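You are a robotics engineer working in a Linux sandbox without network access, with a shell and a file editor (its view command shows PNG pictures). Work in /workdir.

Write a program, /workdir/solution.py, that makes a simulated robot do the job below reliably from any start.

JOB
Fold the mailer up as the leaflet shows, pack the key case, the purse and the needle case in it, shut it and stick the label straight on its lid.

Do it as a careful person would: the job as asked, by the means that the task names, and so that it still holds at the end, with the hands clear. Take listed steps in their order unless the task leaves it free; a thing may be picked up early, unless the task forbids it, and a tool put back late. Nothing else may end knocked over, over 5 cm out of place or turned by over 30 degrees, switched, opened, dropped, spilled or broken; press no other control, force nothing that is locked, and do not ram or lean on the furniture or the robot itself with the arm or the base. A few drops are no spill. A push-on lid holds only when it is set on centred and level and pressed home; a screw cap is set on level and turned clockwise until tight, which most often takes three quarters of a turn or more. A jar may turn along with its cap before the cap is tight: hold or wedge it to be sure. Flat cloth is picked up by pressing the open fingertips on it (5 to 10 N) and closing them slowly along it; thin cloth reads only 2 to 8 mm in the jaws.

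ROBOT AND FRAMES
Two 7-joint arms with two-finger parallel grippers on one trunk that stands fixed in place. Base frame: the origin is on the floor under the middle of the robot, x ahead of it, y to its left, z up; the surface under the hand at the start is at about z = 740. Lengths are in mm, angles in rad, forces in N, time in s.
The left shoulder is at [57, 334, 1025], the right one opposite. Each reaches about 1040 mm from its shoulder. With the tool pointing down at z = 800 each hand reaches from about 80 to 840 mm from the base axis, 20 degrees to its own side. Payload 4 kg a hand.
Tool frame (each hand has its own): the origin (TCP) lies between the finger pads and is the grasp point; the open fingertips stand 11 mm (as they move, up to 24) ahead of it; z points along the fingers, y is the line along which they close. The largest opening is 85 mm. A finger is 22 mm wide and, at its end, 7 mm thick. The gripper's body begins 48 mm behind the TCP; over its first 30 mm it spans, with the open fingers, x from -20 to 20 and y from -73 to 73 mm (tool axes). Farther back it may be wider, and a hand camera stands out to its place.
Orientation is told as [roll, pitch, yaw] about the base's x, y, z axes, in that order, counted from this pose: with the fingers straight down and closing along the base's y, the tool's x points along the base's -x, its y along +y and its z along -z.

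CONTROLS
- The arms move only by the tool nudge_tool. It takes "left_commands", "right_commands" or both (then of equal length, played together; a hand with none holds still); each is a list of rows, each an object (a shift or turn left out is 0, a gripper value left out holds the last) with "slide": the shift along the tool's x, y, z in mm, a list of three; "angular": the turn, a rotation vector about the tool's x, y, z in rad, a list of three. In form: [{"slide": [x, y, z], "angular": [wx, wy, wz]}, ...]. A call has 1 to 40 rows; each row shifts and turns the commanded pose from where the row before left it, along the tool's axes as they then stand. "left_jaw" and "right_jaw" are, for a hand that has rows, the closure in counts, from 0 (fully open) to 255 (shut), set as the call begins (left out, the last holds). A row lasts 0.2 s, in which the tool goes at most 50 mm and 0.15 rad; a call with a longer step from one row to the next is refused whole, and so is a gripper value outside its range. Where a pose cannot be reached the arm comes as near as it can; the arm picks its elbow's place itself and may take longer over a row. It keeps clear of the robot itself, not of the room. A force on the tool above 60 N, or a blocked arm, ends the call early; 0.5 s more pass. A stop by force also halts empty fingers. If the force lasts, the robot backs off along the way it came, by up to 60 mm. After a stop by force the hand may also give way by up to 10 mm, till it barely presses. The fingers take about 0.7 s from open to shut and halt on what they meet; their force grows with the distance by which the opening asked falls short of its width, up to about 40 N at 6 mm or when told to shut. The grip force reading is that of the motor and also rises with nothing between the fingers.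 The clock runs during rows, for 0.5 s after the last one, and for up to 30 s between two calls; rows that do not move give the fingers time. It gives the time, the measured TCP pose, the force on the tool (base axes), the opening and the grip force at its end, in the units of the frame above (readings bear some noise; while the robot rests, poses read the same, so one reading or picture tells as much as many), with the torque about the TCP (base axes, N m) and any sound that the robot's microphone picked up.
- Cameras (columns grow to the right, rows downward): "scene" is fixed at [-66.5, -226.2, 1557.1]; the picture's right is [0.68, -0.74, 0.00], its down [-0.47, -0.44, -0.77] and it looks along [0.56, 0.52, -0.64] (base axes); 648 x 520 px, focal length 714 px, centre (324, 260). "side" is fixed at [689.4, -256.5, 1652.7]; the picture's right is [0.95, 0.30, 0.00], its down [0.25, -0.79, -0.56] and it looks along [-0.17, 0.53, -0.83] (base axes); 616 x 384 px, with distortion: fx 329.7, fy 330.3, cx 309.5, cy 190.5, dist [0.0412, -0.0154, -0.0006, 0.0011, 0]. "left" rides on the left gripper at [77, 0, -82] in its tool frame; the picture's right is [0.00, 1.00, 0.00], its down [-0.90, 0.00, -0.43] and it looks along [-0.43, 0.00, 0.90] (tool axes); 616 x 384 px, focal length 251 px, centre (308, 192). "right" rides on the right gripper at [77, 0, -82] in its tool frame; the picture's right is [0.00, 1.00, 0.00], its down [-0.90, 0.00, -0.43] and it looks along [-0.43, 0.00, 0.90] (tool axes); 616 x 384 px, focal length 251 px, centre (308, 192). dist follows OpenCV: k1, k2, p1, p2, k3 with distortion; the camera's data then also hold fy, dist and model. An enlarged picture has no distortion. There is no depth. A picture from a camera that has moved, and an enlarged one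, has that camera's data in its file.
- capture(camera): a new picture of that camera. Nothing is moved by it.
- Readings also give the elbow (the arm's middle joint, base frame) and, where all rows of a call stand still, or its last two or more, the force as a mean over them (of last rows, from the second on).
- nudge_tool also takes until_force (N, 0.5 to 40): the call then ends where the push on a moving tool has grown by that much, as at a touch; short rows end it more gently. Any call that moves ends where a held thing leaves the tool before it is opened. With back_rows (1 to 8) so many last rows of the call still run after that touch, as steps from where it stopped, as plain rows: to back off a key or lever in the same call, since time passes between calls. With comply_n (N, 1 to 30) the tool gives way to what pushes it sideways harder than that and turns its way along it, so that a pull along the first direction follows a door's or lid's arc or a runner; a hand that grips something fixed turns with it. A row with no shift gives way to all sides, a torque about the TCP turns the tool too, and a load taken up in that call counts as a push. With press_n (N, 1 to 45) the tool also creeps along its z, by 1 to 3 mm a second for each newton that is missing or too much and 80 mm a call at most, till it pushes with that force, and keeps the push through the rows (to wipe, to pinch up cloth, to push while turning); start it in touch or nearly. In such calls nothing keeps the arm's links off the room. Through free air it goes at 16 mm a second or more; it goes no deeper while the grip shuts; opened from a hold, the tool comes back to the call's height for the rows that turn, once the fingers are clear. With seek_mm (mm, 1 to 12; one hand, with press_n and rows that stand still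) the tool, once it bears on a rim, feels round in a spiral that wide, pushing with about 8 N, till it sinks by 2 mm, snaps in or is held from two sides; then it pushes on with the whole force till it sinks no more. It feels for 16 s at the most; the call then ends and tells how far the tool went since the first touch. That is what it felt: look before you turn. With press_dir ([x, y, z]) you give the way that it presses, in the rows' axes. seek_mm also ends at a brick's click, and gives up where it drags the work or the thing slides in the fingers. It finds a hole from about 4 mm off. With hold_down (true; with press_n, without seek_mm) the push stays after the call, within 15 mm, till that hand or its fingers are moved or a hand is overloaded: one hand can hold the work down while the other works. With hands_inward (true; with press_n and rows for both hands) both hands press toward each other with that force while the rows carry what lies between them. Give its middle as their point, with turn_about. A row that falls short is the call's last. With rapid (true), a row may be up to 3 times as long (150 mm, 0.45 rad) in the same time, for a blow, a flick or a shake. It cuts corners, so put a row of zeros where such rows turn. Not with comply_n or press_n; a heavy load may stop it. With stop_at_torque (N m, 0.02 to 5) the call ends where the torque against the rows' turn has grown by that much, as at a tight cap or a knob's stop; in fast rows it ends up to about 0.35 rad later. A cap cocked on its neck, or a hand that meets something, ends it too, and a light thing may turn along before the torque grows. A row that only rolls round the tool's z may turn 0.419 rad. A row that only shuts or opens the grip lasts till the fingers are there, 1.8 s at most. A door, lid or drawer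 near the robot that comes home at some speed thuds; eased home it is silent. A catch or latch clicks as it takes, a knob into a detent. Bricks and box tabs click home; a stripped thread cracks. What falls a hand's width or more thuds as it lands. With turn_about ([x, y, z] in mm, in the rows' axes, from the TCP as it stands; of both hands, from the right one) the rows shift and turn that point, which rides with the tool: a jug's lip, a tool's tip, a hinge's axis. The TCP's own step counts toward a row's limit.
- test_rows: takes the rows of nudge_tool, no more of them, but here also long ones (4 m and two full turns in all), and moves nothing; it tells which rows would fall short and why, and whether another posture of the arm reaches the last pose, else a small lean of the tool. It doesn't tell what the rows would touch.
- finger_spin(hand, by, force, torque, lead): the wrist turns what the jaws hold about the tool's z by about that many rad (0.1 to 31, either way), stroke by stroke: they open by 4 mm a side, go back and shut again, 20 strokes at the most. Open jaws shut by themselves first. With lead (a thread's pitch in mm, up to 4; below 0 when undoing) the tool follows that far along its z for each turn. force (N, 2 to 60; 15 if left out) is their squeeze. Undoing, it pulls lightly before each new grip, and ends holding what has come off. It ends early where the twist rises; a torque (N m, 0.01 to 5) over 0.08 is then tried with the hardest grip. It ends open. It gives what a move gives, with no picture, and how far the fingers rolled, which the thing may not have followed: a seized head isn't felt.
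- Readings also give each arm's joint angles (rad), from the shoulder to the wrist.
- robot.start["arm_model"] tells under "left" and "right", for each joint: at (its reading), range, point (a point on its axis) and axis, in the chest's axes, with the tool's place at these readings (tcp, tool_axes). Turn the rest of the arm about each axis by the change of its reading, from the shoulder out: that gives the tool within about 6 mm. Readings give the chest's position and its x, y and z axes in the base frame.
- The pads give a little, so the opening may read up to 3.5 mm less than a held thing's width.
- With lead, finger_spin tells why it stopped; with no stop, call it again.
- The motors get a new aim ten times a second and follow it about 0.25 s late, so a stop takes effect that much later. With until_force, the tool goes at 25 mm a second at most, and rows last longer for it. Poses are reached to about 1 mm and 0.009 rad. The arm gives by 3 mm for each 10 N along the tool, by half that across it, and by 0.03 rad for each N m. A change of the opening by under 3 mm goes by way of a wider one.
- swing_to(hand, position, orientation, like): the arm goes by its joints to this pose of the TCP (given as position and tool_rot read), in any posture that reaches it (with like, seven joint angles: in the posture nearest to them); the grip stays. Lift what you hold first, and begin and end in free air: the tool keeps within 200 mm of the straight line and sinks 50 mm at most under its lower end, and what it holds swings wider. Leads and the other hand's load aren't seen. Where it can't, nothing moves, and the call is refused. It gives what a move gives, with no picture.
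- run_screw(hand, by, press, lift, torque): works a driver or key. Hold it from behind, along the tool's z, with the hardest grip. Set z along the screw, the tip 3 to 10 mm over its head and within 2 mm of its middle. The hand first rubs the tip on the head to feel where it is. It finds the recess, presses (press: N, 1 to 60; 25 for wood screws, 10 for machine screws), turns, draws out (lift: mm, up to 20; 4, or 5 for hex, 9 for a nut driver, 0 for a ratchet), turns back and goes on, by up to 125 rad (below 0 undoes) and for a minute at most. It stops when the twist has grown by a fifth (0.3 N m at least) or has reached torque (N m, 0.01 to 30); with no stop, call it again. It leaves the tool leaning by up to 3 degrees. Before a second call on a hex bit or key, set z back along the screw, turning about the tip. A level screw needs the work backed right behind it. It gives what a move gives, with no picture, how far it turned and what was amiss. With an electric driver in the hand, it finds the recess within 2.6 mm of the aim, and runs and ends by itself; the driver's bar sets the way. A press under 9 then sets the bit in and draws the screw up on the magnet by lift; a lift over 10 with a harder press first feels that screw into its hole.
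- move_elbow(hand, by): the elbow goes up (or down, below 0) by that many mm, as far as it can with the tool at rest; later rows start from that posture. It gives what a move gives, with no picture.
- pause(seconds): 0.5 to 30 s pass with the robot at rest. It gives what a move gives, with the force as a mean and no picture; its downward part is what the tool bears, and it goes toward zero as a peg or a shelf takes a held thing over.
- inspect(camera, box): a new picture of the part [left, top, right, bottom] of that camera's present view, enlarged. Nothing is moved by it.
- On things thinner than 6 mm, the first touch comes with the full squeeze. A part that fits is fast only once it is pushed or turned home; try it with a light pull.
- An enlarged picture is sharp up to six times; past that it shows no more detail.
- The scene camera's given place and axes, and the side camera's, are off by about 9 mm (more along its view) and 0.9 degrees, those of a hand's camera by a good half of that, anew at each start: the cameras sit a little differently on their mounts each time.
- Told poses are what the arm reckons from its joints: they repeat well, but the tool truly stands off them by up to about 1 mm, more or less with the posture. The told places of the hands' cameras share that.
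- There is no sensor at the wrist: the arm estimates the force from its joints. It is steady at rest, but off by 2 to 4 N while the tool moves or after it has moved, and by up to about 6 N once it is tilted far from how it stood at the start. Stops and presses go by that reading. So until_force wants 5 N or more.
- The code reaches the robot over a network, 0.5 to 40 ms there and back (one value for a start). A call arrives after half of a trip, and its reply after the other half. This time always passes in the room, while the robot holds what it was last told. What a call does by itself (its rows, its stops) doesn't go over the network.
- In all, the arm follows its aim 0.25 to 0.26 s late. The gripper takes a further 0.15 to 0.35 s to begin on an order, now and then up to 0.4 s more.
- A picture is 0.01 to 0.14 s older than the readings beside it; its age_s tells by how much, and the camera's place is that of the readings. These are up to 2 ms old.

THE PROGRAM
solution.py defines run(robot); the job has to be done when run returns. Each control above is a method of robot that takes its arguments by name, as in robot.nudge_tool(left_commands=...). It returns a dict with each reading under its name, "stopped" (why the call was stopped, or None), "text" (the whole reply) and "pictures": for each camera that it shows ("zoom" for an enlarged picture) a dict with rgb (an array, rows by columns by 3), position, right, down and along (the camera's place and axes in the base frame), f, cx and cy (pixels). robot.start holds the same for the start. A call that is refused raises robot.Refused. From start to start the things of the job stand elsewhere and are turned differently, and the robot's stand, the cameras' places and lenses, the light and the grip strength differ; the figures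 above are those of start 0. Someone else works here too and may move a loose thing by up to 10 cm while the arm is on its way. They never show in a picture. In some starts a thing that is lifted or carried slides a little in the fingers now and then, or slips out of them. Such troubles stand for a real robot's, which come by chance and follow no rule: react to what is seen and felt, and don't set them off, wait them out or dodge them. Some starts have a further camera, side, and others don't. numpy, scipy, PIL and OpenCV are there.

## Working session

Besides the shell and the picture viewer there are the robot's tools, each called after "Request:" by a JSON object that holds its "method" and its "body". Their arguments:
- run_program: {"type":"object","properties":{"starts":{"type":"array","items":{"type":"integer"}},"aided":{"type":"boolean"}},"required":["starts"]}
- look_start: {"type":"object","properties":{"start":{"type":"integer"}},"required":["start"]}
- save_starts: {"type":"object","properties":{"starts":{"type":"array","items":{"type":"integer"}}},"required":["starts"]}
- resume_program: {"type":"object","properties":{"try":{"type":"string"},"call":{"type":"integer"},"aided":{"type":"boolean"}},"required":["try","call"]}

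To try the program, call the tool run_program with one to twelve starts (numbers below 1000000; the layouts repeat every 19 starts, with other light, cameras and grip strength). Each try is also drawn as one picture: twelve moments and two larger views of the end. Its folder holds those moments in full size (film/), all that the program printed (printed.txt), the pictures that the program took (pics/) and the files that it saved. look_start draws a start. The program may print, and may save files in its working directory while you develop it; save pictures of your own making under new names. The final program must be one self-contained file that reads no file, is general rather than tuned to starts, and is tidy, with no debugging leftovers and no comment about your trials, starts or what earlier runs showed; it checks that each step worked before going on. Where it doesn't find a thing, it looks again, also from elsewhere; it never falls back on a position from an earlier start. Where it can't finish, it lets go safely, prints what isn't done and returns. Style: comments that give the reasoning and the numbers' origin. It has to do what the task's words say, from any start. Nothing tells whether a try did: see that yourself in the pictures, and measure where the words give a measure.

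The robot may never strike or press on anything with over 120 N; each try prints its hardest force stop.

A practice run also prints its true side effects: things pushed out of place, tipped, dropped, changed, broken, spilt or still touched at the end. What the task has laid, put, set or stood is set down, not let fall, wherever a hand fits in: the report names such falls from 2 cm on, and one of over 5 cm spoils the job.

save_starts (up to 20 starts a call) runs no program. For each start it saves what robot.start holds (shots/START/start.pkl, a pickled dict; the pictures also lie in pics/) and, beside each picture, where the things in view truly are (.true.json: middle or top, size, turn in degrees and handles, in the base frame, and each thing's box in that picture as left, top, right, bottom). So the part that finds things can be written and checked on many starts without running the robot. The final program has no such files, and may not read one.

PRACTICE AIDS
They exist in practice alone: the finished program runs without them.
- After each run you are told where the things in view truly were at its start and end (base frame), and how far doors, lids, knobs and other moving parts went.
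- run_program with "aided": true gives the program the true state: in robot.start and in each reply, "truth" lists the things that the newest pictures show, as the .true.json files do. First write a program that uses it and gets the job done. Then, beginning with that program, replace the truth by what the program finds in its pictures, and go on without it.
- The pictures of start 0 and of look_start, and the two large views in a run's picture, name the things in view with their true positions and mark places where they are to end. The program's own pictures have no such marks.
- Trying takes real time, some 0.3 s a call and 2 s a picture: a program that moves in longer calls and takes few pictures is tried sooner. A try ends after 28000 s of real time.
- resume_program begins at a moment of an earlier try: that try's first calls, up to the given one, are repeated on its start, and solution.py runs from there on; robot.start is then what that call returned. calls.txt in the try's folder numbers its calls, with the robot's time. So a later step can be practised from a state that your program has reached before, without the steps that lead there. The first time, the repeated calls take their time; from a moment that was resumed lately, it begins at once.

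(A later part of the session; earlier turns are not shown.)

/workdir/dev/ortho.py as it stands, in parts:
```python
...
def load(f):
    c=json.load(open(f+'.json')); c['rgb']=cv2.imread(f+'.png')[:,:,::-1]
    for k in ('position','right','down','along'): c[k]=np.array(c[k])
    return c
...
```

```bash
cd /workdir && cat > dev/tr.py <<'E'
import pickle,sys,numpy as np
# tr.py run_dir from to [hands] [j]
np.set_printoptions(precision=1,suppress=True,linewidth=220)
t=pickle.load(open(sys.argv[1]+'/trace.pkl','rb')); a,b=int(sys.argv[2]),int(sys.argv[3]); hs=[h for h in ('left','right') if h[0] in (sys.argv[4] if len(sys.argv)>4 else 'lr')]
for n,name,r,k in t:
    if a<=n<=b:
        s='#%d t%.1f %s %s'%(n,r['t'],name[:5],{x:(np.round(y,2).tolist() if isinstance(y,list) else y) for x,y in k.items() if x not in('press_dir','like','position','orientation')})
        for h in hs: s+=' | %s p%s r%s F%s T%s w%.1f'%(h[0],np.array(r[h+'_position']),np.degrees(r[h+'_tool_rot']),np.array(r[h+'_contact_force']),np.round(r[h+'_wrist_torque'],2).tolist(),r[h+'_grip_width'])+(' q%s'%np.round(r[h+'_joint angles'],2).tolist() if len(sys.argv)>5 else '')
        print(s, (r['stopped'] or '')[:40])
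E
python dev/tr.py runs/063_start9 32 56 l; echo; python dev/tr.py runs/063_start7 32 40 l
```

```text
#33 t53.0 nudge {'left_jaw': 1} | l p[527.5 213.7 761.3] r[ -0.1  -0.1 164.9] F[ 0.   0.1 -1.7] T[-0.1, 0.25, -0.06] w84.7 
#34 t54.4 nudge {'press_n': 18} | l p[527.6 213.6 753.6] r[ -0.1   0.2 164.9] F[-4.6  1.3 18.2] T[-0.01, 0.45, -0.01] w85.7 
#35 t58.7 nudge {'press_n': 18} | l p[460.4 261.8 751.5] r[   0.1    0.9 -165. ] F[ 8.   0.7 17.4] T[0.16, 0.45, -0.24] w88.0 
#36 t59.9 nudge {} | l p[453.1 261.8 757.7] r[  -0.1    0.2 -164.9] F[ 0.3  0.3 -1.2] T[-0.15, 0.2, -0.02] w84.7 stopped in row 3 (left hand): the held t
#37 t60.8 nudge {} | l p[460.2 262.  777.1] r[   0.1    0.6 -164.8] F[ 0.   1.1 -1.7] T[-0.14, 0.03, 0.1] w84.7 
#38 t62.1 nudge {} | l p[460.3 261.6 877.1] r[   0.4    1.1 -164.9] F[-0.1 -0.6 -0.7] T[0.01, 0.1, -0.09] w84.7 
#39 t63.6 nudge {'left_jaw': 255} | l p[ 532.3  261.9 1032.6] r[  0.1  25.  179.9] F[ 0.6  1.2 -1.3] T[-0.18, 0.17, -0.04] w0.0 
#40 t64.6 pause {'seconds': 0.5} | l p[ 532.6  261.7 1031.9] r[   0.1   25.1 -180. ] F[ 1.4  1.  -1. ] T[-0.09, 0.28, -0.07] w0.0 
#42 t67.8 nudge {'left_jaw': 1} | l p[476.9 247.2 762.5] r[  0.3  -0.2 168.4] F[ 0.8  1.  -0.8] T[-0.22, 0.27, 0.08] w85.1 
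#43 t69.1 nudge {'press_n': 18} | l p[477.1 247.4 753.5] r[  0.2   0.1 168.6] F[-4.   2.1 18.8] T[0.02, 0.27, 0.07] w85.7 
#44 t72.6 nudge {'press_n': 18} | l p[459.7 257.1 752.4] r[   1.4    1.  -168.8] F[ 5.8 -6.3 18.8] T[-0.22, 0.23, -0.15] w86.8 
#45 t73.7 nudge {} | l p[453.7 260.8 766.8] r[   0.2    0.  -168.4] F[-0.5 -2.  -2.6] T[0.2, 0.25, 0.02] w85.1 
#46 t75.0 nudge {} | l p[452.5 260.5 866.8] r[   0.2    0.  -168.4] F[-0.7 -0.5 -1. ] T[0.04, 0.0, -0.08] w85.1 
#47 t76.5 nudge {'left_jaw': 255} | l p[ 531.4  260.4 1032.3] r[ -0.1  25.2 179.8] F[ 1.4  1.  -0.6] T[-0.14, 0.24, -0.1] w0.0 
#48 t77.5 pause {'seconds': 0.5} | l p[ 531.2  260.6 1031.9] r[ -0.1  25.2 179.8] F[ 1.4  0.7 -0.8] T[-0.02, 0.22, -0.08] w0.0 
#50 t80.7 nudge {'left_jaw': 1} | l p[470.  251.6 760.9] r[ -0.2  -0.3 169.3] F[-0.9 -0.4 -1.9] T[-0.01, -0.04, 0.0] w84.7 
#51 t82.0 nudge {'press_n': 18} | l p[470.3 251.4 753.7] r[ -0.1   0.1 169.2] F[-5.7  2.6 20. ] T[-0.16, 0.21, -0.14] w85.7 
#52 t85.5 nudge {'press_n': 18} | l p[458.2 257.  752.4] r[   1.3    0.6 -169.8] F[ 4.6 -7.2 16.9] T[-0.25, 0.38, -0.25] w86.8 
#53 t86.7 nudge {} | l p[453.3 260.7 766.9] r[   0.2    0.  -169.3] F[ 0.7 -1.4 -1.3] T[0.2, 0.2, -0.09] w85.1 
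#54 t87.9 nudge {} | l p[453.4 259.8 866.9] r[   0.2    0.  -169.3] F[-0.9 -2.  -1.1] T[0.22, 0.13, 0.07] w84.7 
#55 t89.4 nudge {'left_jaw': 255} | l p[ 533.6  260.1 1031.6] r[  -0.2   24.9 -180. ] F[ 0.8  1.1 -1.4] T[0.04, 0.18, 0.02] w0.0 
#56 t90.5 pause {'seconds': 0.5} | l p[ 533.3  260.  1031.6] r[  -0.2   25.  -179.9] F[ 0.7  0.9 -1.2] T[0.02, 0.17, 0.03] w0.0 

#33 t48.4 nudge {'left_jaw': 1} | l p[445.  263.5 763.3] r[  -0.1   -0.1 -160.4] F[ 2.6  0.7 -2.2] T[-0.11, 0.23, 0.01] w84.9 
#34 t49.7 nudge {'press_n': 18} | l p[445.1 263.6 753.2] r[  -0.1    0.1 -160.4] F[-3.9  1.3 20.3] T[-0.14, 0.05, 0.12] w85.5 
#35 t53.8 nudge {'press_n': 18} | l p[439.5 263.7 749.2] r[ -0.1   1.  161.1] F[ 2.8  0.9 18. ] T[-0.35, 0.0, 0.47] w87.9 
#36 t54.9 nudge {} | l p[434.3 265.5 764.8] r[ -0.1   0.4 160.3] F[ 0.8  2.2 -0.9] T[-0.37, 0.02, -0.12] w84.9 
#37 t56.0 nudge {} | l p[434.6 265.5 864.8] r[ -0.1   0.4 160.4] F[ 0.7  1.9 -1.6] T[-0.31, -0.1, -0.16] w84.9 
#38 t58.5 nudge {'left_jaw': 255} | l p[ 515.8  265.6 1029.8] r[  -0.2   24.6 -179.9] F[-0.9  2.4 -2.3] T[-0.22, -0.47, -0.19] w0.0 
#39 t59.5 pause {'seconds': 0.5} | l p[ 515.9  265.6 1029.9] r[  -0.2   24.6 -179.9] F[-0.5  1.9 -2.3] T[-0.17, -0.43, -0.19] w0.0 
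```

```bash
cd /workdir && python dev/tr.py runs/063_start12 224 236 lr j; echo; python dev/tr.py runs/063_start12 210 227 r; echo;  python dev/tr.py runs/063_start0 180 195 r
```

```text
#224 t456.8 nudge {'press_n': 45} | l p[464.4 363.3 768.2] r[  0.6 -14.3 -91.7] F[ 1.7  1.3 30.3] T[0.11, 0.34, -0.43] w0.0 q[-0.55, 0.76, -0.41, 1.94, 0.07, 0.55, -1.36] | r p[458.3 220.8 776.3] r[   6.7   29.2 -177.8] F[ -8.9 -14.6  44.5] T[0.26, 1.12, 0.56] w14.3 q[0.96, 1.15, -0.5, 1.07, -2.04, -1.16, 1.42] 
#225 t458.8 nudge {'press_n': 45, 'right_jaw': 197} | l p[464.5 363.3 768.2] r[  0.6 -14.3 -91.7] F[ 1.2  1.1 30.5] T[0.19, 0.34, -0.44] w0.0 q[-0.55, 0.76, -0.41, 1.94, 0.07, 0.55, -1.36] | r p[458.3 221.9 774. ] r[   6.    29.2 -177.7] F[ -7.7 -13.9  44.5] T[0.6, 1.39, 0.67] w19.7 q[0.95, 1.15, -0.5, 1.08, -2.03, -1.14, 1.41] 
#226 t459.7 nudge {'right_jaw': 182} | l p[464.5 363.4 768.2] r[  0.6 -14.3 -91.7] F[ 0.3  1.2 31.2] T[0.03, 0.4, -0.47] w0.0 q[-0.55, 0.76, -0.41, 1.94, 0.07, 0.55, -1.36] | r p[458.6 224.6 774.3] r[  1.3  29.4 179.9] F[-3.1 -4.6 26.2] T[0.31, 0.69, 0.33] w24.8 q[0.93, 1.12, -0.5, 1.16, -2.0, -1.06, 1.33] 
#227 t461.2 nudge {} | l p[464.6 363.4 768.2] r[  0.5 -14.4 -91.7] F[-0.5  1.3 30.7] T[0.06, 0.26, -0.38] w0.0 q[-0.55, 0.76, -0.41, 1.94, 0.07, 0.55, -1.36] | r p[455.4 218.  860.3] r[  1.   30.6 178.8] F[-0.5 -1.3 -1.4] T[0.19, 0.02, 0.42] w24.8 q[0.92, 0.99, -0.55, 1.16, -2.05, -1.17, 1.39] 
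#228 t462.6 nudge {} | l p[462.7 362.8 780. ] r[  0.  -14.9 -91.5] F[1.5 1.3 1.4] T[0.06, 0.17, -0.2] w0.0 q[-0.56, 0.73, -0.42, 1.93, 0.05, 0.59, -1.35] | r p[456.1 218.5 860.3] r[  1.   30.6 178.7] F[-0.1 -1.2 -0.8] T[0.21, -0.07, 0.18] w24.8 q[0.92, 0.99, -0.55, 1.16, -2.05, -1.17, 1.39] 
#229 t463.7 nudge {} | l p[464.6 363.4 898.2] r[  0.4 -14.1 -91.5] F[2.2 0.9 1.1] T[0.01, 0.24, -0.32] w0.0 q[-0.62, 0.5, -0.5, 1.83, -0.01, 0.91, -1.37] | r p[456.1 218.5 860.2] r[  1.   30.6 178.7] F[-0.1 -1.8 -0.7] T[0.22, -0.04, 0.23] w24.8 q[0.92, 0.99, -0.55, 1.16, -2.05, -1.17, 1.39] 
#230 t465.4 nudge {} | l p[463.4 559.6 933.4] r[  0.1 -10.4 -91.5] F[ 1.4 -1.7  0.6] T[0.4, 0.12, -0.21] w0.0 q[-0.88, 0.59, -0.42, 1.5, 0.08, 1.19, -1.07] | r p[456.2 218.6 860.4] r[  1.   30.6 178.7] F[ 0.2 -1.  -1.9] T[0.13, -0.07, 0.14] w24.8 q[0.92, 0.99, -0.55, 1.16, -2.05, -1.17, 1.39] 
#231 t467.1 nudge {} | l p[464.4 560.3 933.3] r[ 10.2   0.3 178.4] F[ 2.7 -1.   0.9] T[0.14, 0.31, -0.17] w0.0 q[-1.27, 1.11, -1.58, 1.49, 0.94, 1.57, -0.21] | r p[456.2 218.6 860.5] r[  1.   30.6 178.7] F[-0.2 -1.4 -1.8] T[0.12, -0.09, 0.25] w24.8 q[0.92, 0.99, -0.55, 1.16, -2.05, -1.17, 1.39] 
#232 t468.8 nudge {} | l p[464.3 559.1 932.8] r[ 10.2   0.  178.6] F[1.4 0.  0.9] T[0.06, 0.16, -0.27] w0.0 q[-1.26, 1.11, -1.57, 1.49, 0.93, 1.57, -0.21] | r p[453.   70.9 934.4] r[-10.1   0.3 178.4] F[ 0.4 -0.7 -0.5] T[0.19, 0.02, 0.34] w24.8 q[0.22, 0.81, -0.98, 1.39, -2.52, -1.13, 1.89] 
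#233 t470.1 nudge {} | l p[464.1 559.2 932.9] r[ 10.1   0.  178.6] F[ 2.7 -0.4  0.6] T[0.08, 0.34, -0.14] w0.0 q[-1.26, 1.11, -1.57, 1.49, 0.93, 1.57, -0.21] | r p[ 452.1   71.7 1083.2] r[ -9.9  -0.3 178.3] F[ 0.1 -0.3 -0.6] T[0.1, 0.13, 0.19] w24.8 q[0.28, 0.71, -1.05, 1.03, -2.62, -1.53, 1.99] 

#211 t431.4 nudge {'right_jaw': 90} | r p[462.7  92.1 792.4] r[-50.   -0.2 178.9] F[0.5 0.7 0. ] T[-0.04, 0.15, 0.51] w55.1 
#212 t433.6 nudge {} | r p[464.8 180.7 837.8] r[-50.   -0.2 178.9] F[-0.3 -0.6  0. ] T[0.22, 0.18, 0.14] w55.1 
#213 t438.3 nudge {} | r p[459.8 237.9 789.7] r[-11.3  19.7 174.8] F[ 0.6 -2.2  2.2] T[0.17, 0.18, 0.45] w56.1 
#214 t440.2 nudge {'right_jaw': 129} | r p[457.9 232.1 789.3] r[ -5.9  19.6 176.6] F[ 0.8 -4.  -3. ] T[0.03, 0.15, 0.32] w40.1 
#215 t441.5 nudge {'right_jaw': 165} | r p[457.5 229.5 793.9] r[ -0.9  20.  178.2] F[-1.2 -1.4 -3.9] T[0.18, -0.24, 0.34] w30.3 
#216 t443.8 nudge {'right_jaw': 200} | r p[457.7 224.5 794.9] r[  0.2  20.  178.8] F[ 0.9  0.7 -2. ] T[0.25, -0.04, 0.19] w19.7 stopped in row 4 (right hand): the held 
#217 t445.3 nudge {'right_jaw': 200} | r p[457.6 224.2 795.2] r[  0.   20.1 178.6] F[ 1.3  0.  -2. ] T[0.39, -0.11, 0.36] w19.0 
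#218 t447.8 nudge {'right_jaw': 218} | r p[456.4 222.  796.7] r[ -0.2  20.  178.5] F[ 2.   3.6 -2.4] T[0.14, -0.11, 0.19] w15.3 stopped in row 3 (right hand): the held 
#219 t448.7 nudge {'right_jaw': 218} | r p[456.3 221.4 796.5] r[  0.1  20.1 178.6] F[-0.7  2.1 -0.8] T[0.11, 0.13, 0.11] w13.6 
#220 t450.3 nudge {} | r p[457.5 220.8 787.2] r[ -0.1  28.8 178.3] F[ 1.1  1.3 -3.2] T[0.1, -0.15, 0.2] w12.9 stopped in row 4 (right hand): the held 
#221 t451.2 nudge {} | r p[457.4 221.  786. ] r[  0.1  30.1 178.8] F[-2.4 -2.2  3. ] T[0.2, -0.11, 0.39] w12.9 
#222 t452.5 nudge {'press_n': 6} | r p[458.6 221.  782.4] r[  0.3  30.2 178.7] F[-1.7 -2.9  3.2] T[0.13, -0.09, 0.39] w12.9 
#223 t454.5 nudge {} | r p[458.4 219.9 781.1] r[   7.5   29.7 -177.4] F[2.1 1.9 0.9] T[0.48, -0.13, 0.25] w13.3 
#224 t456.8 nudge {'press_n': 45} | r p[458.3 220.8 776.3] r[   6.7   29.2 -177.8] F[ -8.9 -14.6  44.5] T[0.26, 1.12, 0.56] w14.3 
#225 t458.8 nudge {'press_n': 45, 'right_jaw': 197} | r p[458.3 221.9 774. ] r[   6.    29.2 -177.7] F[ -7.7 -13.9  44.5] T[0.6, 1.39, 0.67] w19.7 
#226 t459.7 nudge {'right_jaw': 182} | r p[458.6 224.6 774.3] r[  1.3  29.4 179.9] F[-3.1 -4.6 26.2] T[0.31, 0.69, 0.33] w24.8 
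#227 t461.2 nudge {} | r p[455.4 218.  860.3] r[  1.   30.6 178.8] F[-0.5 -1.3 -1.4] T[0.19, 0.02, 0.42] w24.8 

#181 t377.4 nudge {'right_jaw': 90} | r p[438.3  49.9 791.8] r[-49.7  -0.1 175.6] F[ 0.9 -0.5  0. ] T[-0.11, 0.2, -0.1] w55.2 
#182 t379.5 nudge {} | r p[445.4 138.9 837.4] r[-49.7   0.  175.6] F[ 0.4 -0.6  1.3] T[-0.25, 0.29, 0.01] w55.2 
#183 t384.2 nudge {} | r p[444.8 194.8 791.9] r[-11.2  19.8 171.4] F[-0.5 -3.1  4.3] T[-0.31, 0.06, -0.16] w56.0 
#184 t385.5 nudge {'right_jaw': 129} | r p[443.4 188.5 791.1] r[ -6.   20.  173.4] F[-0.3 -5.2 -0.1] T[-0.17, 0.0, -0.09] w40.0 
#185 t386.8 nudge {'right_jaw': 165} | r p[442.5 186.  792.5] r[ -0.7  20.1 175.2] F[ 0.2 -2.3 -1.9] T[-0.04, 0.15, -0.1] w31.2 
#186 t388.1 nudge {'right_jaw': 200} | r p[441.8 180.8 794.1] r[  0.   19.8 175.3] F[ 1.1 -1.4 -0.9] T[-0.07, 0.17, -0.08] w20.5 
#187 t389.8 nudge {'right_jaw': 218} | r p[441.3 177.5 794.4] r[  0.2  20.1 175.4] F[ 0.5 -2.   0.2] T[-0.04, 0.16, -0.24] w13.5 
#188 t391.1 nudge {} | r p[441.3 177.7 784.7] r[  0.3  29.9 175.5] F[-1.5 -4.6  7.8] T[-0.24, 0.3, 0.04] w13.2 
#189 t392.4 nudge {'press_n': 6} | r p[441.7 177.4 783.3] r[  0.4  29.9 175.5] F[-1.7 -2.8  5.2] T[-0.45, 0.11, -0.06] w13.2 
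#190 t394.3 nudge {} | r p[441.6 176.1 782.5] r[  7.3  29.7 179.3] F[1.2 0.  4.2] T[0.12, 0.33, 0.04] w13.5 
#191 t396.6 nudge {'press_n': 45} | r p[441.6 177.  776.6] r[  6.5  28.9 179.1] F[-10.  -16.   44.9] T[0.37, 1.0, 0.35] w14.5 
#192 t398.3 nudge {'press_n': 45, 'right_jaw': 197} | r p[441.7 178.2 775.7] r[  5.5  28.5 179. ] F[-10.  -13.7  44.1] T[0.63, 1.12, 0.37] w19.2 
#193 t399.8 nudge {'right_jaw': 182} | r p[442.5 180.4 776.4] r[  1.1  29.3 176.5] F[-0.6 -4.6 22.8] T[0.01, 0.89, 0.01] w24.5 
#194 t401.3 nudge {} | r p[440.1 177.8 865. ] r[  1.2  30.6 175.9] F[ 0.3  1.5 -0.2] T[-0.14, 0.11, -0.19] w24.5 
```

```bash
cd /workdir && cat tmp/r1.py | head -20; python - <<'E'
import pickle,numpy as np
for s in (0,12):
    t=pickle.load(open(f'runs/063_start{s}/trace.pkl','rb'))
    last=None
    print('start',s)
    for n,name,r,k in t:
        if n>(161 if s==0 else 185) and ('right_commands' in k or True):
            q=np.round(r['right_joint angles'],2)
            if last is None or abs(q-last).max()>0.15: print(n,np.round(r['right_position']).tolist(),np.round(np.degrees(r['right_tool_rot'])).tolist(),q.tolist(),np.round(r['right_elbow']).tolist()); last=q
E
cat dev/kin.py
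```

```text
import sys; A=sys.argv[1:]; sys.argv=['x']; exec(open('/workdir/dev/sweep.py').read().split("if __name__")[0])
class R2(Rob):
    def nudge_tool(s,**k):
        r=super().nudge_tool(**k); s.q.append((s.tag,[h for h in s.H if h+'_commands' in k],{h:s.arm[h].q.copy() for h in s.H},{h:s.cmd[h] for h in s.H},len(s.bad))); return r
    q=[]
Rob=R2
r=dry(*eval(A[0])); H=A[1]
last=0; prev=None
for tag,hs,q,c,nb in r.q:
    if H in hs and any(tag.startswith(t) for t in A[2:]) and (prev is None or np.abs(q[H]-prev).max()>.1 or nb>last):
        print(tag,pose_from(*c[H],90).round(),np.round(q[H],2).tolist(),nb-last); prev=q[H]
    last=nb
start 0
162 [425.0, 26.0, 935.0] [10.0, 0.0, -5.0] [0.01, 0.96, -1.41, 1.56, 0.94, 1.28, 1.58] [400.0, -338.0, 1273.0]
163 [425.0, 26.0, 934.0] [-10.0, -0.0, 175.0] [0.28, 0.59, -0.66, 1.58, 0.29, 0.96, -1.06] [284.0, -273.0, 1376.0]
164 [435.0, 40.0, 864.0] [0.0, -0.0, 175.0] [0.47, 0.76, -0.54, 1.46, 0.42, 1.04, -1.18] [320.0, -205.0, 1331.0]
168 [435.0, 16.0, 764.0] [0.0, -0.0, 176.0] [0.46, 0.89, -0.47, 1.6, 0.52, 0.79, -1.23] [353.0, -190.0, 1293.0]
171 [437.0, 48.0, 815.0] [1.0, -1.0, 176.0] [0.51, 0.85, -0.5, 1.46, 0.45, 0.97, -1.21] [338.0, -183.0, 1305.0]
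175 [438.0, 38.0, 782.0] [-45.0, 0.0, 176.0] [-0.16, 1.08, -0.84, 2.03, 0.5, -0.07, -0.79] [423.0, -398.0, 1227.0]
177 [449.0, 186.0, 877.0] [-45.0, 0.0, 176.0] [0.17, 0.92, -0.85, 1.71, 0.3, 0.16, -0.94] [389.0, -281.0, 1283.0]
178 [434.0, 0.0, 845.0] [-45.0, 0.0, 176.0] [-0.35, 0.97, -1.0, 2.08, 0.4, 0.09, -0.72] [381.0, -456.0, 1266.0]
181 [438.0, 50.0, 792.0] [-50.0, -0.0, 176.0] [-0.2, 1.14, -0.89, 2.04, 0.48, -0.11, -0.73] [430.0, -415.0, 1206.0]
182 [445.0, 139.0, 837.0] [-50.0, 0.0, 176.0] [0.01, 1.04, -0.9, 1.88, 0.35, -0.03, -0.82] [420.0, -335.0, 1242.0]
183 [445.0, 195.0, 792.0] [-11.0, 20.0, 171.0] [1.27, 0.9, 0.39, 1.45, -0.11, 0.51, -1.09] [165.0, -15.0, 1283.0]
185 [442.0, 186.0, 792.0] [-1.0, 20.0, 175.0] [1.3, 0.97, 0.44, 1.29, -0.06, 0.77, -1.11] [158.0, 4.0, 1261.0]
188 [441.0, 178.0, 785.0] [0.0, 30.0, 175.0] [1.47, 1.01, 0.58, 1.4, 0.01, 0.64, -1.26] [104.0, 25.0, 1246.0]
190 [442.0, 176.0, 782.0] [7.0, 30.0, 179.0] [1.46, 1.06, 0.58, 1.29, 0.04, 0.8, -1.23] [108.0, 35.0, 1228.0]
194 [440.0, 178.0, 865.0] [1.0, 31.0, 176.0] [1.48, 0.89, 0.61, 1.35, 0.05, 0.81, -1.22] [95.0, -2.0, 1286.0]
202 [420.0, 180.0, 996.0] [1.0, 31.0, 176.0] [1.52, 0.73, 0.63, 1.2, 0.09, 1.1, -1.17] [82.0, -48.0, 1336.0]
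start 12
186 [365.0, 152.0, 818.0] [52.0, -5.0, -4.0] [-0.06, 1.5, -1.39, 2.12, 2.38, 0.74, 0.63] [478.0, -364.0, 1059.0]
187 [565.0, 218.0, 787.0] [54.0, 19.0, 8.0] [0.4, 1.35, -0.24, 0.79, 2.28, -1.12, -0.02] [440.0, -177.0, 1120.0]
189 [564.0, 147.0, 818.0] [54.0, 19.0, 8.0] [0.27, 1.22, -0.26, 1.02, 2.29, -1.11, 0.08] [441.0, -230.0, 1173.0]
190 [450.0, 69.0, 934.0] [10.0, 0.0, -2.0] [0.86, 0.6, 0.22, 1.43, 2.84, -1.03, -0.56] [219.0, -154.0, 1372.0]
191 [449.0, 70.0, 1084.0] [10.0, 0.0, -2.0] [0.91, 0.52, 0.34, 1.08, 2.84, -1.47, -0.63] [194.0, -168.0, 1389.0]
192 [450.0, 70.0, 1084.0] [-10.0, 0.0, 178.0] [0.85, 0.51, 0.22, 1.07, -0.24, 1.46, -0.67] [202.0, -178.0, 1391.0]
193 [449.0, 70.0, 933.0] [-10.0, -0.0, 179.0] [0.83, 0.6, 0.18, 1.42, -0.28, 1.03, -0.58] [225.0, -158.0, 1372.0]
194 [460.0, 85.0, 864.0] [-0.0, -0.0, 178.0] [0.92, 0.8, 0.23, 1.27, -0.19, 1.1, -0.69] [248.0, -94.0, 1318.0]
198 [460.0, 59.0, 764.0] [-0.0, 0.0, 178.0] [0.88, 0.9, 0.2, 1.44, -0.21, 0.83, -0.64] [274.0, -79.0, 1286.0]
201 [463.0, 93.0, 817.0] [1.0, 0.0, 178.0] [0.94, 0.88, 0.25, 1.27, -0.21, 1.02, -0.7] [256.0, -71.0, 1292.0]
205 [462.0, 81.0, 784.0] [-45.0, 0.0, 179.0] [-0.05, 1.08, -0.8, 1.86, -0.7, 0.08, 0.38] [429.0, -357.0, 1226.0]
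206 [462.0, 127.0, 849.0] [-45.0, 0.0, 179.0] [0.11, 0.89, -0.68, 1.78, -0.76, 0.23, 0.21] [384.0, -300.0, 1291.0]
207 [465.0, 228.0, 876.0] [-45.0, 0.0, 178.0] [0.45, 0.86, -0.44, 1.54, -0.78, 0.35, -0.0] [347.0, -199.0, 1303.0]
208 [459.0, 43.0, 845.0] [-45.0, 0.0, 178.0] [-0.12, 0.88, -0.76, 1.93, -0.76, 0.24, 0.36] [380.0, -376.0, 1295.0]
211 [463.0, 92.0, 792.0] [-50.0, -0.0, 179.0] [-0.12, 1.17, -0.9, 1.86, -0.73, 0.06, 0.48] [441.0, -383.0, 1195.0]
212 [465.0, 181.0, 838.0] [-50.0, -0.0, 179.0] [0.14, 1.03, -0.78, 1.7, -0.8, 0.15, 0.31] [417.0, -288.0, 1244.0]
213 [460.0, 238.0, 790.0] [-11.0, 20.0, 175.0] [0.77, 1.05, -0.6, 1.25, -2.09, -0.85, 1.37] [325.0, -81.0, 1237.0]
215 [458.0, 230.0, 794.0] [-1.0, 20.0, 178.0] [0.84, 1.11, -0.61, 1.06, -2.15, -1.1, 1.52] [315.0, -55.0, 1215.0]
220 [458.0, 221.0, 787.0] [-0.0, 29.0, 178.0] [0.92, 1.08, -0.51, 1.19, -2.02, -1.05, 1.32] [290.0, -40.0, 1225.0]
232 [453.0, 71.0, 934.0] [-10.0, 0.0, 178.0] [0.22, 0.81, -0.98, 1.39, -2.52, -1.13, 1.89] [355.0, -272.0, 1320.0]
233 [452.0, 72.0, 1083.0] [-10.0, -0.0, 178.0] [0.28, 0.71, -1.05, 1.03, -2.62, -1.53, 1.99] [321.0, -264.0, 1349.0]
import numpy as np,pickle,json,glob
from scipy.spatial.transform import Rotation as Rot
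R0=np.diag([-1.,1,-1])
def rv(w):
    t=np.linalg.norm(w)
    if t<1e-12: return np.eye(3)
    k=w/t; K=np.array([[0,-k[2],k[1]],[k[2],0,-k[0]],[-k[1],k[0],0]]); return np.eye(3)+np.sin(t)*K+(1-np.cos(t))*K@K
class Arm:
    def __init__(s,m,chest):
        s.q0=np.array(m['at']); s.pt=np.array(m['point'])+chest; s.ax=np.array(m['axis']); s.ax/=np.linalg.norm(s.ax,axis=1)[:,None]
        s.tcp=np.array(m['tcp'])+chest; s.R=Rot.from_matrix(np.array(m['tool_axes']).T).as_matrix(); s.lim=np.array(m['range']); s.q=s.q0.copy()
    def fk(s,q):
        R=np.eye(3); t=np.zeros(3); P=[];A=[]
        for i in range(7):
            p=R@s.pt[i]+t; a=R@s.ax[i]; P.append(p);A.append(a)
            Q=rv(a*(q[i]-s.q0[i])); R=Q@R; t=Q@(t-p)+p
        return R@s.tcp+t,R@s.R,np.array(P),np.array(A)
    def ik(s,p,R,q=None,it=30):
        q=(s.q if q is None else q).copy()
        for k in range(it):
            x,Q,P,A=s.fk(q); e=np.r_[(p-x)/300,Rot.from_matrix(R@Q.T).as_rotvec()]
            if np.abs(e).max()<2e-4 and k>2: break
            J=np.vstack([np.cross(A,x-P).T/300,A.T]); free=np.ones(7)
            for _ in range(3):
                Jf=J*free; Ji=Jf.T@np.linalg.inv(Jf@Jf.T+1e-4*np.eye(6)); n=np.zeros(7); n[2]=-.1*q[2] if k<3 else 0
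                dq=Ji@e+(np.eye(7)-Ji@Jf)@(n*free); dq*=min(1,.3/np.abs(dq).max().clip(1e-9))
                bad=((q+dq<s.lim[:,0])&(q<=s.lim[:,0]+1e-6))|((q+dq>s.lim[:,1])&(q>=s.lim[:,1]-1e-6))
                if not (bad&(free>0)).any(): break
                free[bad]=0
            q=np.clip(q+dq*free,s.lim[:,0],s.lim[:,1])
        x,Q,P,A=s.fk(q); return q,np.linalg.norm(p-x),Rot.from_matrix(R@Q.T).magnitude()
def hand_boxes(w):
    "centre, half size, rotation in the tool frame for opening w"
    I=np.eye(3); y=w/2+5.5; s=(y-13.2+12.4)/66.6; tip=24-66.6*(1-np.sqrt(1-min(((w/2-1.5+13.2-0)/66.6),.99)**2))*0
    tip=24-13*(w/85)**2.2; B=[]
    for g in(-1,1):
        B.append(([0,g*(w/2+3.2),tip-18.5],[11,3.2,18.5],I)); B.append(([0,g*(w/2+9.5),tip-24],[7,3.2,17.5],I))
        def link(a,b,hx,hy):
            a=np.array([0,g*a[0],a[1]]);b=np.array([0,g*b[0],b[1]]); z=b-a; L=np.linalg.norm(z); z=z/L; x=np.array([1.,0,0]); B.append(((a+b)/2,[hx,hy,L/2+hy*.8],np.stack([x,np.cross(z,x),z],1)))
        f=w/85
        link((w/2+6,tip-44),(w/2+25,tip-51),13,6.5)
        link((w/2+25,tip-51),(54+8*f,-64-24*f),14,6.5)
        link((w/2+6+4,tip-44-14*(1-f)-8*f),(13,-77),19.5,5.5)
    B+=[([0,0,-78],[12,40,28],I),([0,0,-140],[36,36,36],I),([-42.5,0,-103],[11.5,17,19],I),([81,0,-100],[13,14,13],rv(np.array([0,-.44,0]))),([54,0,-120],[20,6,5],rv(np.array([0,-.44,0]))),([56,0,-153],[22,45,13],I),([0,0,-245],[42,42,70],I)]
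    return [(np.array(c,float),np.array(h,float),R) for c,h,R in B]
_G=np.array([[a,b,c] for a in(-1,0,1) for b in(-1,0,1) for c in(-1,-.5,0,.5,1)])
def hand_pts(w): return np.vstack([c+(_G*h)@R.T for c,h,R in hand_boxes(w)])
def hand_dist(P,p,R,w):
    L=(P-p)@R; d=1e9
    for c,h,Q in hand_boxes(w): d=min(d,np.linalg.norm(np.maximum(np.abs((L-c)@Q)-h,0),axis=1).min())
    return d
class Refused(Exception): pass
class Fake:
    "kinematics only"
    Refused=Refused
    def __init__(s,n):
        s.start=pickle.load(open(f'/workdir/shots/{n}/start.pkl','rb')); T={}
        for f in glob.glob(f'/workdir/shots/{n}/pics/*.true.json'):
            for t in json.load(open(f))['things']: T[t['name']]=t
        s.start['truth']=list(T.values()); s.H=('left','right'); s.t=0; s.n=0
        s.arm={h:Arm(s.start['arm_model'][h],np.array(s.start['chest position'])) for h in s.H}
        s.cmd={h:s.arm[h].fk(s.arm[h].q)[:2] for h in s.H}; s.w={h:85. for h in s.H}
    def reply(s):
        r={'stopped':None,'text':'','t':s.t,'truth':s.start['truth'],'pictures':dict(s.start['pictures'],zoom=s.start['pictures']['scene'])}
        for h in s.H:
            p,R=s.cmd[h]; r.update({h+'_position':list(p),h+'_tool_rot':list(Rot.from_matrix(R@R0.T).as_euler('xyz')),h+'_contact_force':[0,0,0],h+'_grip_width':s.w[h],h+'_joint angles':list(s.arm[h].q),h+'_wrist_torque':[0,0,0],h+'_grasp_force':0})
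        return r
    def nudge_tool(s,**k):
        s.n+=1; bad={}; dm=1e9
        for h in s.H:
            if h+'_jaw' in k and h+'_commands' in k: s.w[h]=max(0,85.3-.336*k[h+'_jaw'])
        N=len(k.get('left_commands') or k.get('right_commands'))
        for i in range(N):
            for h in s.H:
                if h+'_commands' not in k: continue
                r=k[h+'_commands'][i]; p,R=s.cmd[h]; p=p+R@np.array(r.get('slide',[0,0,0.])); R=R@rv(np.array(r.get('angular',[0,0,0.]),float)); s.cmd[h]=p,R
                a=s.arm[h]; a.q,e,g=a.ik(p,R)
                if (e>2 or g>.02) and h not in bad: bad[h]=(i,round(e),round(g,2),np.round(a.q,2))
            p,R=s.cmd['left']; dm=min(dm,hand_dist(p+hand_pts(s.w['left'])@R.T,*s.cmd['right'],s.w['right']))
        if bad: print('!! call',s.n,'short',bad)
        if dm<20: print('!! call',s.n,'hands %.0f mm apart'%dm)
        s.t+=.2*N+.5; return s.reply()
    def pause(s,seconds): s.t+=seconds; return s.reply()
    def capture(s,camera): return s.reply()
    def inspect(s,camera,box): return s.reply()
```

```bash
cd /workdir && cat dev/sweep.py; cat dev/lib.py; cat tmp/p1.py
```

```text
"Runs the folding steps on the kinematic robot with nominal angles; records hand sweeps and reach."
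import sys,glob,io,contextlib,pickle; sys.path[:0]=['/workdir/dev']
exec(''.join(open(f).read() for f in sorted(glob.glob('/workdir/src/*.py'))))
import kin
np.set_printoptions(precision=1,suppress=True,linewidth=200)
class Rob(kin.Fake):
    def __init__(s,ik=True):
        super().__init__(12); s.log=[]; s.bad=[]; s.tag=''; s.ik=ik; s.places=[]
    def reply(s):
        r=super().reply(); r['text']='heard: click'
        for h in s.H: r[h+'_grip_width']=max(s.w[h],2.7)
        return r
    def nudge_tool(s,**k):
        hs=[h for h in s.H if h+'_commands' in k]
        for h in hs:
            if h+'_jaw' in k: s.w[h]=max(0,85.3-.336*k[h+'_jaw'])
        for i in range(len(k[hs[0]+'_commands'])):
            for h in hs:
                r=k[h+'_commands'][i]; p,R=s.cmd[h]; sl=np.array(r.get('slide',[0,0,0.])); an=np.array(r.get('angular',[0,0,0.]),float)
                assert np.linalg.norm(sl)<=50 and (np.linalg.norm(an)<=.15 or np.linalg.norm(an[:2])<1e-4 and abs(an[2])<.419),(s.tag,sl,an)
                if not(sl.any() or an.any()): continue
                p=p+R@sl; R=R@kin.rv(an); s.cmd[h]=p,R
                if s.ik:
                    a=s.arm[h]; a.q,e,g=a.ik(p,R)
                    if e>1.5 or g>.015: s.bad.append((s.tag,h,e,g,[j+1 for j in range(7) if min(a.q[j]-a.lim[j,0],a.lim[j,1]-a.q[j])<1e-3],p))
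            s.log.append((s.tag,{h:(*s.cmd[h],s.w[h]) for h in s.H})); s.t+=.2; s.places.append((*s.job.mailer.centre[:2],s.job.mailer.yaw))
        s.t+=.5; return s.reply()
    def swing_to(s,hand,position,orientation,like):
        R=Rotation.from_euler('xyz',orientation).as_matrix()@kin.R0; s.cmd[hand]=np.array(position),R; a=s.arm[hand]; a.q=a.ik(np.array(position),R,np.array(like))[0]; return s.reply()
NOM={'front':(14,87),'flap':(14,67),'back':(60,82),'lid':(36,90)}
class Dry(Job):
    def view(s,h): return None
    def look(s,*a,**k): pass
    def measure(s,hand,name,low,high,**k):
        s.mailer.angles[name]=a=(14 if high==40 else 87 if 'ear' in name or name=='front' else 40 if 'outer' in name else 67 if name=='flap' else (60 if low==0 else 82) if name=='back' else 36 if high<80 else 90); return a
    def pick(s,name):
        if s.plan and name in s.plan['items']:
            g=grip_pose(Place(*s.plan['items'][name])); s.arms.go({'left':[raised(g,130),raised(g,60),g,raised(g,30)]},jaws={'left':ITEMS[name][1]}); s.carried=name; return
        s.arms.go({'left':[s.mailer.out((-330,0,130,0,-25,90)),s.mailer.out((-330,0,32,0,-25,90))]},jaws={'left':ITEMS[name][1]}); s.carried=name
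    def tagged(name):
        def f(s,*a,**k):
            was=s.arms.robot.tag; s.arms.robot.tag=name+''.join('_'+x for x in a if isinstance(x,str)); getattr(Job,name)(s,*a,**k); s.arms.robot.tag=was
        return f
    ear,true_wall,side_wall,lock,raise_lid,slide=map(tagged,'ear true_wall side_wall lock raise_lid slide'.split())
    def label_lid(s):
        if s.plan:
            s.label=Place(*s.plan['lab'],815); s.room=Room(s.plan['H'],s.plan['edge'],s.label); s.arms.robot.tag='peel'; seq=iter([1,1,0,1,1]); globals().update(fit_label=lambda *a,**k:next(seq),find_label=lambda *a:None); k=s.peel(); s.arms.robot.tag='stick'; s.stick(k); return
        s.arms.go({'right':[s.mailer.out(label_pose(30,0)+vec(200,-60,180,0,0,0))]}); s.stick(0)
fit_mailer=lambda *a,**k:None
fit_label=lambda *a,**k:1
def dry(x,y,yaw=-90,B=(510,245),C=(600,240),ik=True,plan=None):
    r=Rob(ik); j=Dry(r); j.plan=plan; j.shutting=Place(*C,yaw); j.mailer=Mailer(x,y,yaw); j.packing=Place(*B,yaw); r.job=j
    j.arms.go({h:[vec(*p)] for h,p in SURVEY[1].items()}); j.arms.go({'right':[vec(450,-60,1050,0,0,0)],'left':[vec(x+90,y,1010,-25,0,0)]}); r.log=[]; r.places=[]
    for name,f in j.steps()[2:]: r.tag=f.__name__; f()
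    return r
if __name__=='__main__':
    for a in sys.argv[1:]:
        P=pickle.load(open('/workdir/tmp/plans.pkl','rb'))[int(a)] if a.isdigit() else None
        r=dry(*P['A'],P['B'],P['C'],plan=P) if P else dry(*eval(a)); B={}
        if P:
            lab=Place(*P['lab']); D={}; O={}; F=distances(P['H'])
            for tag,hs in r.log:
                for h,(p,R,w) in hs.items():
                    q=p+kin.hand_pts(w)@R.T
                    if tag!='peel' or h=='left':
                        l=lab.local(q); e=np.abs(l-[0,25,37.5])-[60,71,37.5]; D[tag]=min(D.get(tag,999),int((np.linalg.norm(np.maximum(e,0),axis=1)+np.minimum(e.max(1),0)).min()))
                    c=np.int32((q[:,:2]-GRID[0,0])/CELL).clip(0,[239,359]); z=q[(F[c[:,1],c[:,0]]<0)&(q[:,0]>P['edge']+200),2]
                    if len(z): O[tag+h[0]]=min(O.get(tag+h[0],999),int(z.min()-740))
            print(a,'feeder',{k:v for k,v in D.items() if v<12},'over',{k:v for k,v in O.items() if v<140})
        for tag,h,e,g,J,p in r.bad:
            if e+g*100>B.get((tag,h),(0,))[0]: B[tag,h]=(e+g*100,'%s %s %.0fmm %.2f J%s at%s'%(tag,h[0],e,g,J,p.astype(int)))
        if len(sys.argv)==2 and not P:
            D={}
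            for tag,hs in r.log[::2]:
                (p,R,w),(q,Q,v)=hs['left'],hs['right']; d=min(kin.hand_dist(p+kin.hand_pts(w)@R.T,q,Q,v),kin.hand_dist(q+kin.hand_pts(v)@Q.T,p,R,w)); D[tag]=min(D.get(tag,999),round(d))
            print(D)
        print(a,'t%.0f'%r.t,' | '.join(v[1] for v in B.values()),flush=True)
import json,glob,numpy as np,cv2,sys,time
exec(''.join(open(f).read() for f in sorted(glob.glob('/workdir/src/[a-d]_*.py'))))
np.set_printoptions(precision=1,suppress=True,linewidth=200)
def pic(f):
    c=json.load(open(f+'.json')); c['rgb']=np.ascontiguousarray(cv2.imread(f+'.png')[:,:,::-1]); return c
def view(f,cam,w=None):
    c=pic(f); v=View(c,cam,c.get('w',0) if w is None else w); v.rgb=c['rgb']; v.meta=c; return v
def true_pose(T):
    "blank pose from the hinges' pivots"
    t=T['mailer']; yaw=t['yaw']; P=[];Q=[]
    for n,(par,pt,way,_) in PANELS.items():
        k='mailer '+{'front':'front wall','back':'back wall','flap':'tuck flap'}.get(n,n.replace('outer','outer wall').replace('inner','inner wall').replace('top','wall top').replace('wing','lid wing'))
        if k in T and 'ear' not in n and 'wing' not in n and pt: P.append(pt);Q.append(T[k]['pivot'][:2])
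    P=np.array(P+[(0,0)],float);Q=np.array(Q+[t['centre'][:2]]); p=P-P.mean(0);q=Q-Q.mean(0)
    a=np.degrees(np.arctan2((p[:,0]*q[:,1]-p[:,1]*q[:,0]).sum(),(p*q).sum())); return np.r_[Q.mean(0)-turn_z(a)[:2,:2]@P.mean(0),a]
def draw(m,v,s=2):
    im=cv2.resize(v.rgb,None,fx=s,fy=s,interpolation=cv2.INTER_CUBIC); i,sh,ac,on=m.seen_edges(v.eye())
    for p,o in zip(v.pixels(m.rim()[i]+sh),on):
        if np.abs(p).max()<2000: cv2.circle(im,tuple(np.int32((p+.5)*s)),1,(255,0,255) if o else (0,255,0),-1)
    cs,_=cv2.findContours(np.uint8(cv2.resize(v.shown,None,fx=s,fy=s)<.5),0,1); cv2.drawContours(im,cs,-1,(255,255,0),1)
    return im
def sheet(ims,cols,name='/workdir/tmp/m.png'):
    ims=list(ims)+[0*ims[0]]*(-len(ims)%cols); cv2.imwrite(name,np.vstack([np.hstack(ims[i:i+cols]) for i in range(0,len(ims),cols)])[:,:,::-1])
exec(open('/workdir/dev/lib.py').read())
import pickle
ims=[]; out={}
L={1:(283,745,355),3:(230,650,430),5:(275,730,450),6:(355,830,395),11:(280,670,455),12:(350,835,450),14:(300,775,425),16:(400,880,405),18:(295,745,395)}
for n in range(19):
    if n in L:
        T={}
        for f in glob.glob(f'shots/{n}/pics/*.true.json'):
            for t in json.load(open(f))['things']: T[t['name']]=t
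        edge,lx,ly=L[n]; mm=(*T['mailer']['centre'][:2],T['mailer']['yaw']); lab=(*T['label']['centre'][:2],T['label']['yaw']); items={k:(*T[k]['centre'][:2],T[k]['yaw']) for k in ITEMS if k in T}
        X,Y=GRID[...,0],GRID[...,1]; y0=-101 if edge>290 else -151
        H=((X>lx)&(Y>ly))|(X>edge+670)|(Y>860)|((X>edge+45)&(X<edge+175)&(Y<y0+10))|((X>edge+200)&(X<edge+360)&(Y<y0))
    else: H,edge,mm,items,lab=pickle.load(open(f'tmp/map{n}.pkl','rb'))
    t0=time.time(); lab=Place(*lab); items={k:Place(*p) for k,p in items.items()}; R=Room(H,edge,lab); m=Place(*mm)
    A,B,C=R.places(items); path=R.drag_path(m,A,items)
    im=np.full(H.shape+(3,),255,np.uint8)
    def dots(pl,P,c):
        q=np.int32((pl.point(P)[:,:2]-GRID[0,0])/CELL+.5).clip(0,[238,358])
        for a in(0,1):
            for b in (0,1): im[q[:,1]+a,q[:,0]+b]=c
    dots(A,HIGH,(200,240,200)); dots(A,MID,(255,225,150)); dots(A,LOW,(240,150,150)); dots(B,LEFT_WALL,(200,170,240)); 
    im[H]=im[H]//3; F=covered(lab,[FEEDER,LABEL]); im[F]=im[F]//3
    def outl(pl,c,O=BLANK):
        e=np.uint8(covered(pl,O)); im[(e-cv2.erode(e,disc(1)))>0]=c
    for p in path[::3]: outl(p,(0,170,200))
    outl(m,(0,0,255)); outl(A,(120,60,0)); moved=0
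    for k in items:
        im[covered(items[k],[item_outline(k)])]=(255,0,0)
        s=R.spot_for(k,items,[(p,FLAT) for p in [m]*0+path]+[(A,LOW),(B,LEFT_WALL)],m)
        if s: items[k]=s; im[covered(s,[item_outline(k)])]=(0,160,0); moved+=1
    k=R.label_heading(lab,C)
    outl(Place(*lab.point((-32,-33,0))[:2],lab.yaw+k),(255,0,255),[rectangle(-25,25,-280,0)])
    im[:,int((edge-120)/4)]=(0,0,255)
    print(n,'A',A.centre[:2],A.yaw,'B',B.centre[:2],C.centre[1],'low %.0f feed %.0f mid %.0f high %.0f late %.0f path %.0f'%(gap(R.solid,A,LOW),gap(R.feeder,A,MID),gap(R.others,A,MID),gap(R.others,A,HIGH),min(gap(R.solid,B,LEFT_WALL),gap(R.solid,C,BOX)),min(gap(R.solid,p,FLAT) for p in path)),'moved',moved,'askew',k,'%.1fs'%(time.time()-t0))
    out[n]=dict(A=(*A.centre[:2],A.yaw),B=B.centre[:2],C=C.centre[:2],H=H,edge=edge,lab=(*lab.centre[:2],lab.yaw),k=k,items={k:(*p.centre[:2],p.yaw) for k,p in items.items()})
    im=im[50:340,20:220].transpose(1,0,2)[::-1,::-1]; im=cv2.resize(im,None,fx=1.35,fy=1.35,interpolation=0).copy(); cv2.putText(im,str(n),(5,260),0,.8,(0,0,0),2); ims.append(im)
sheet(ims,5); pickle.dump(out,open('tmp/plans.pkl','wb'))
```

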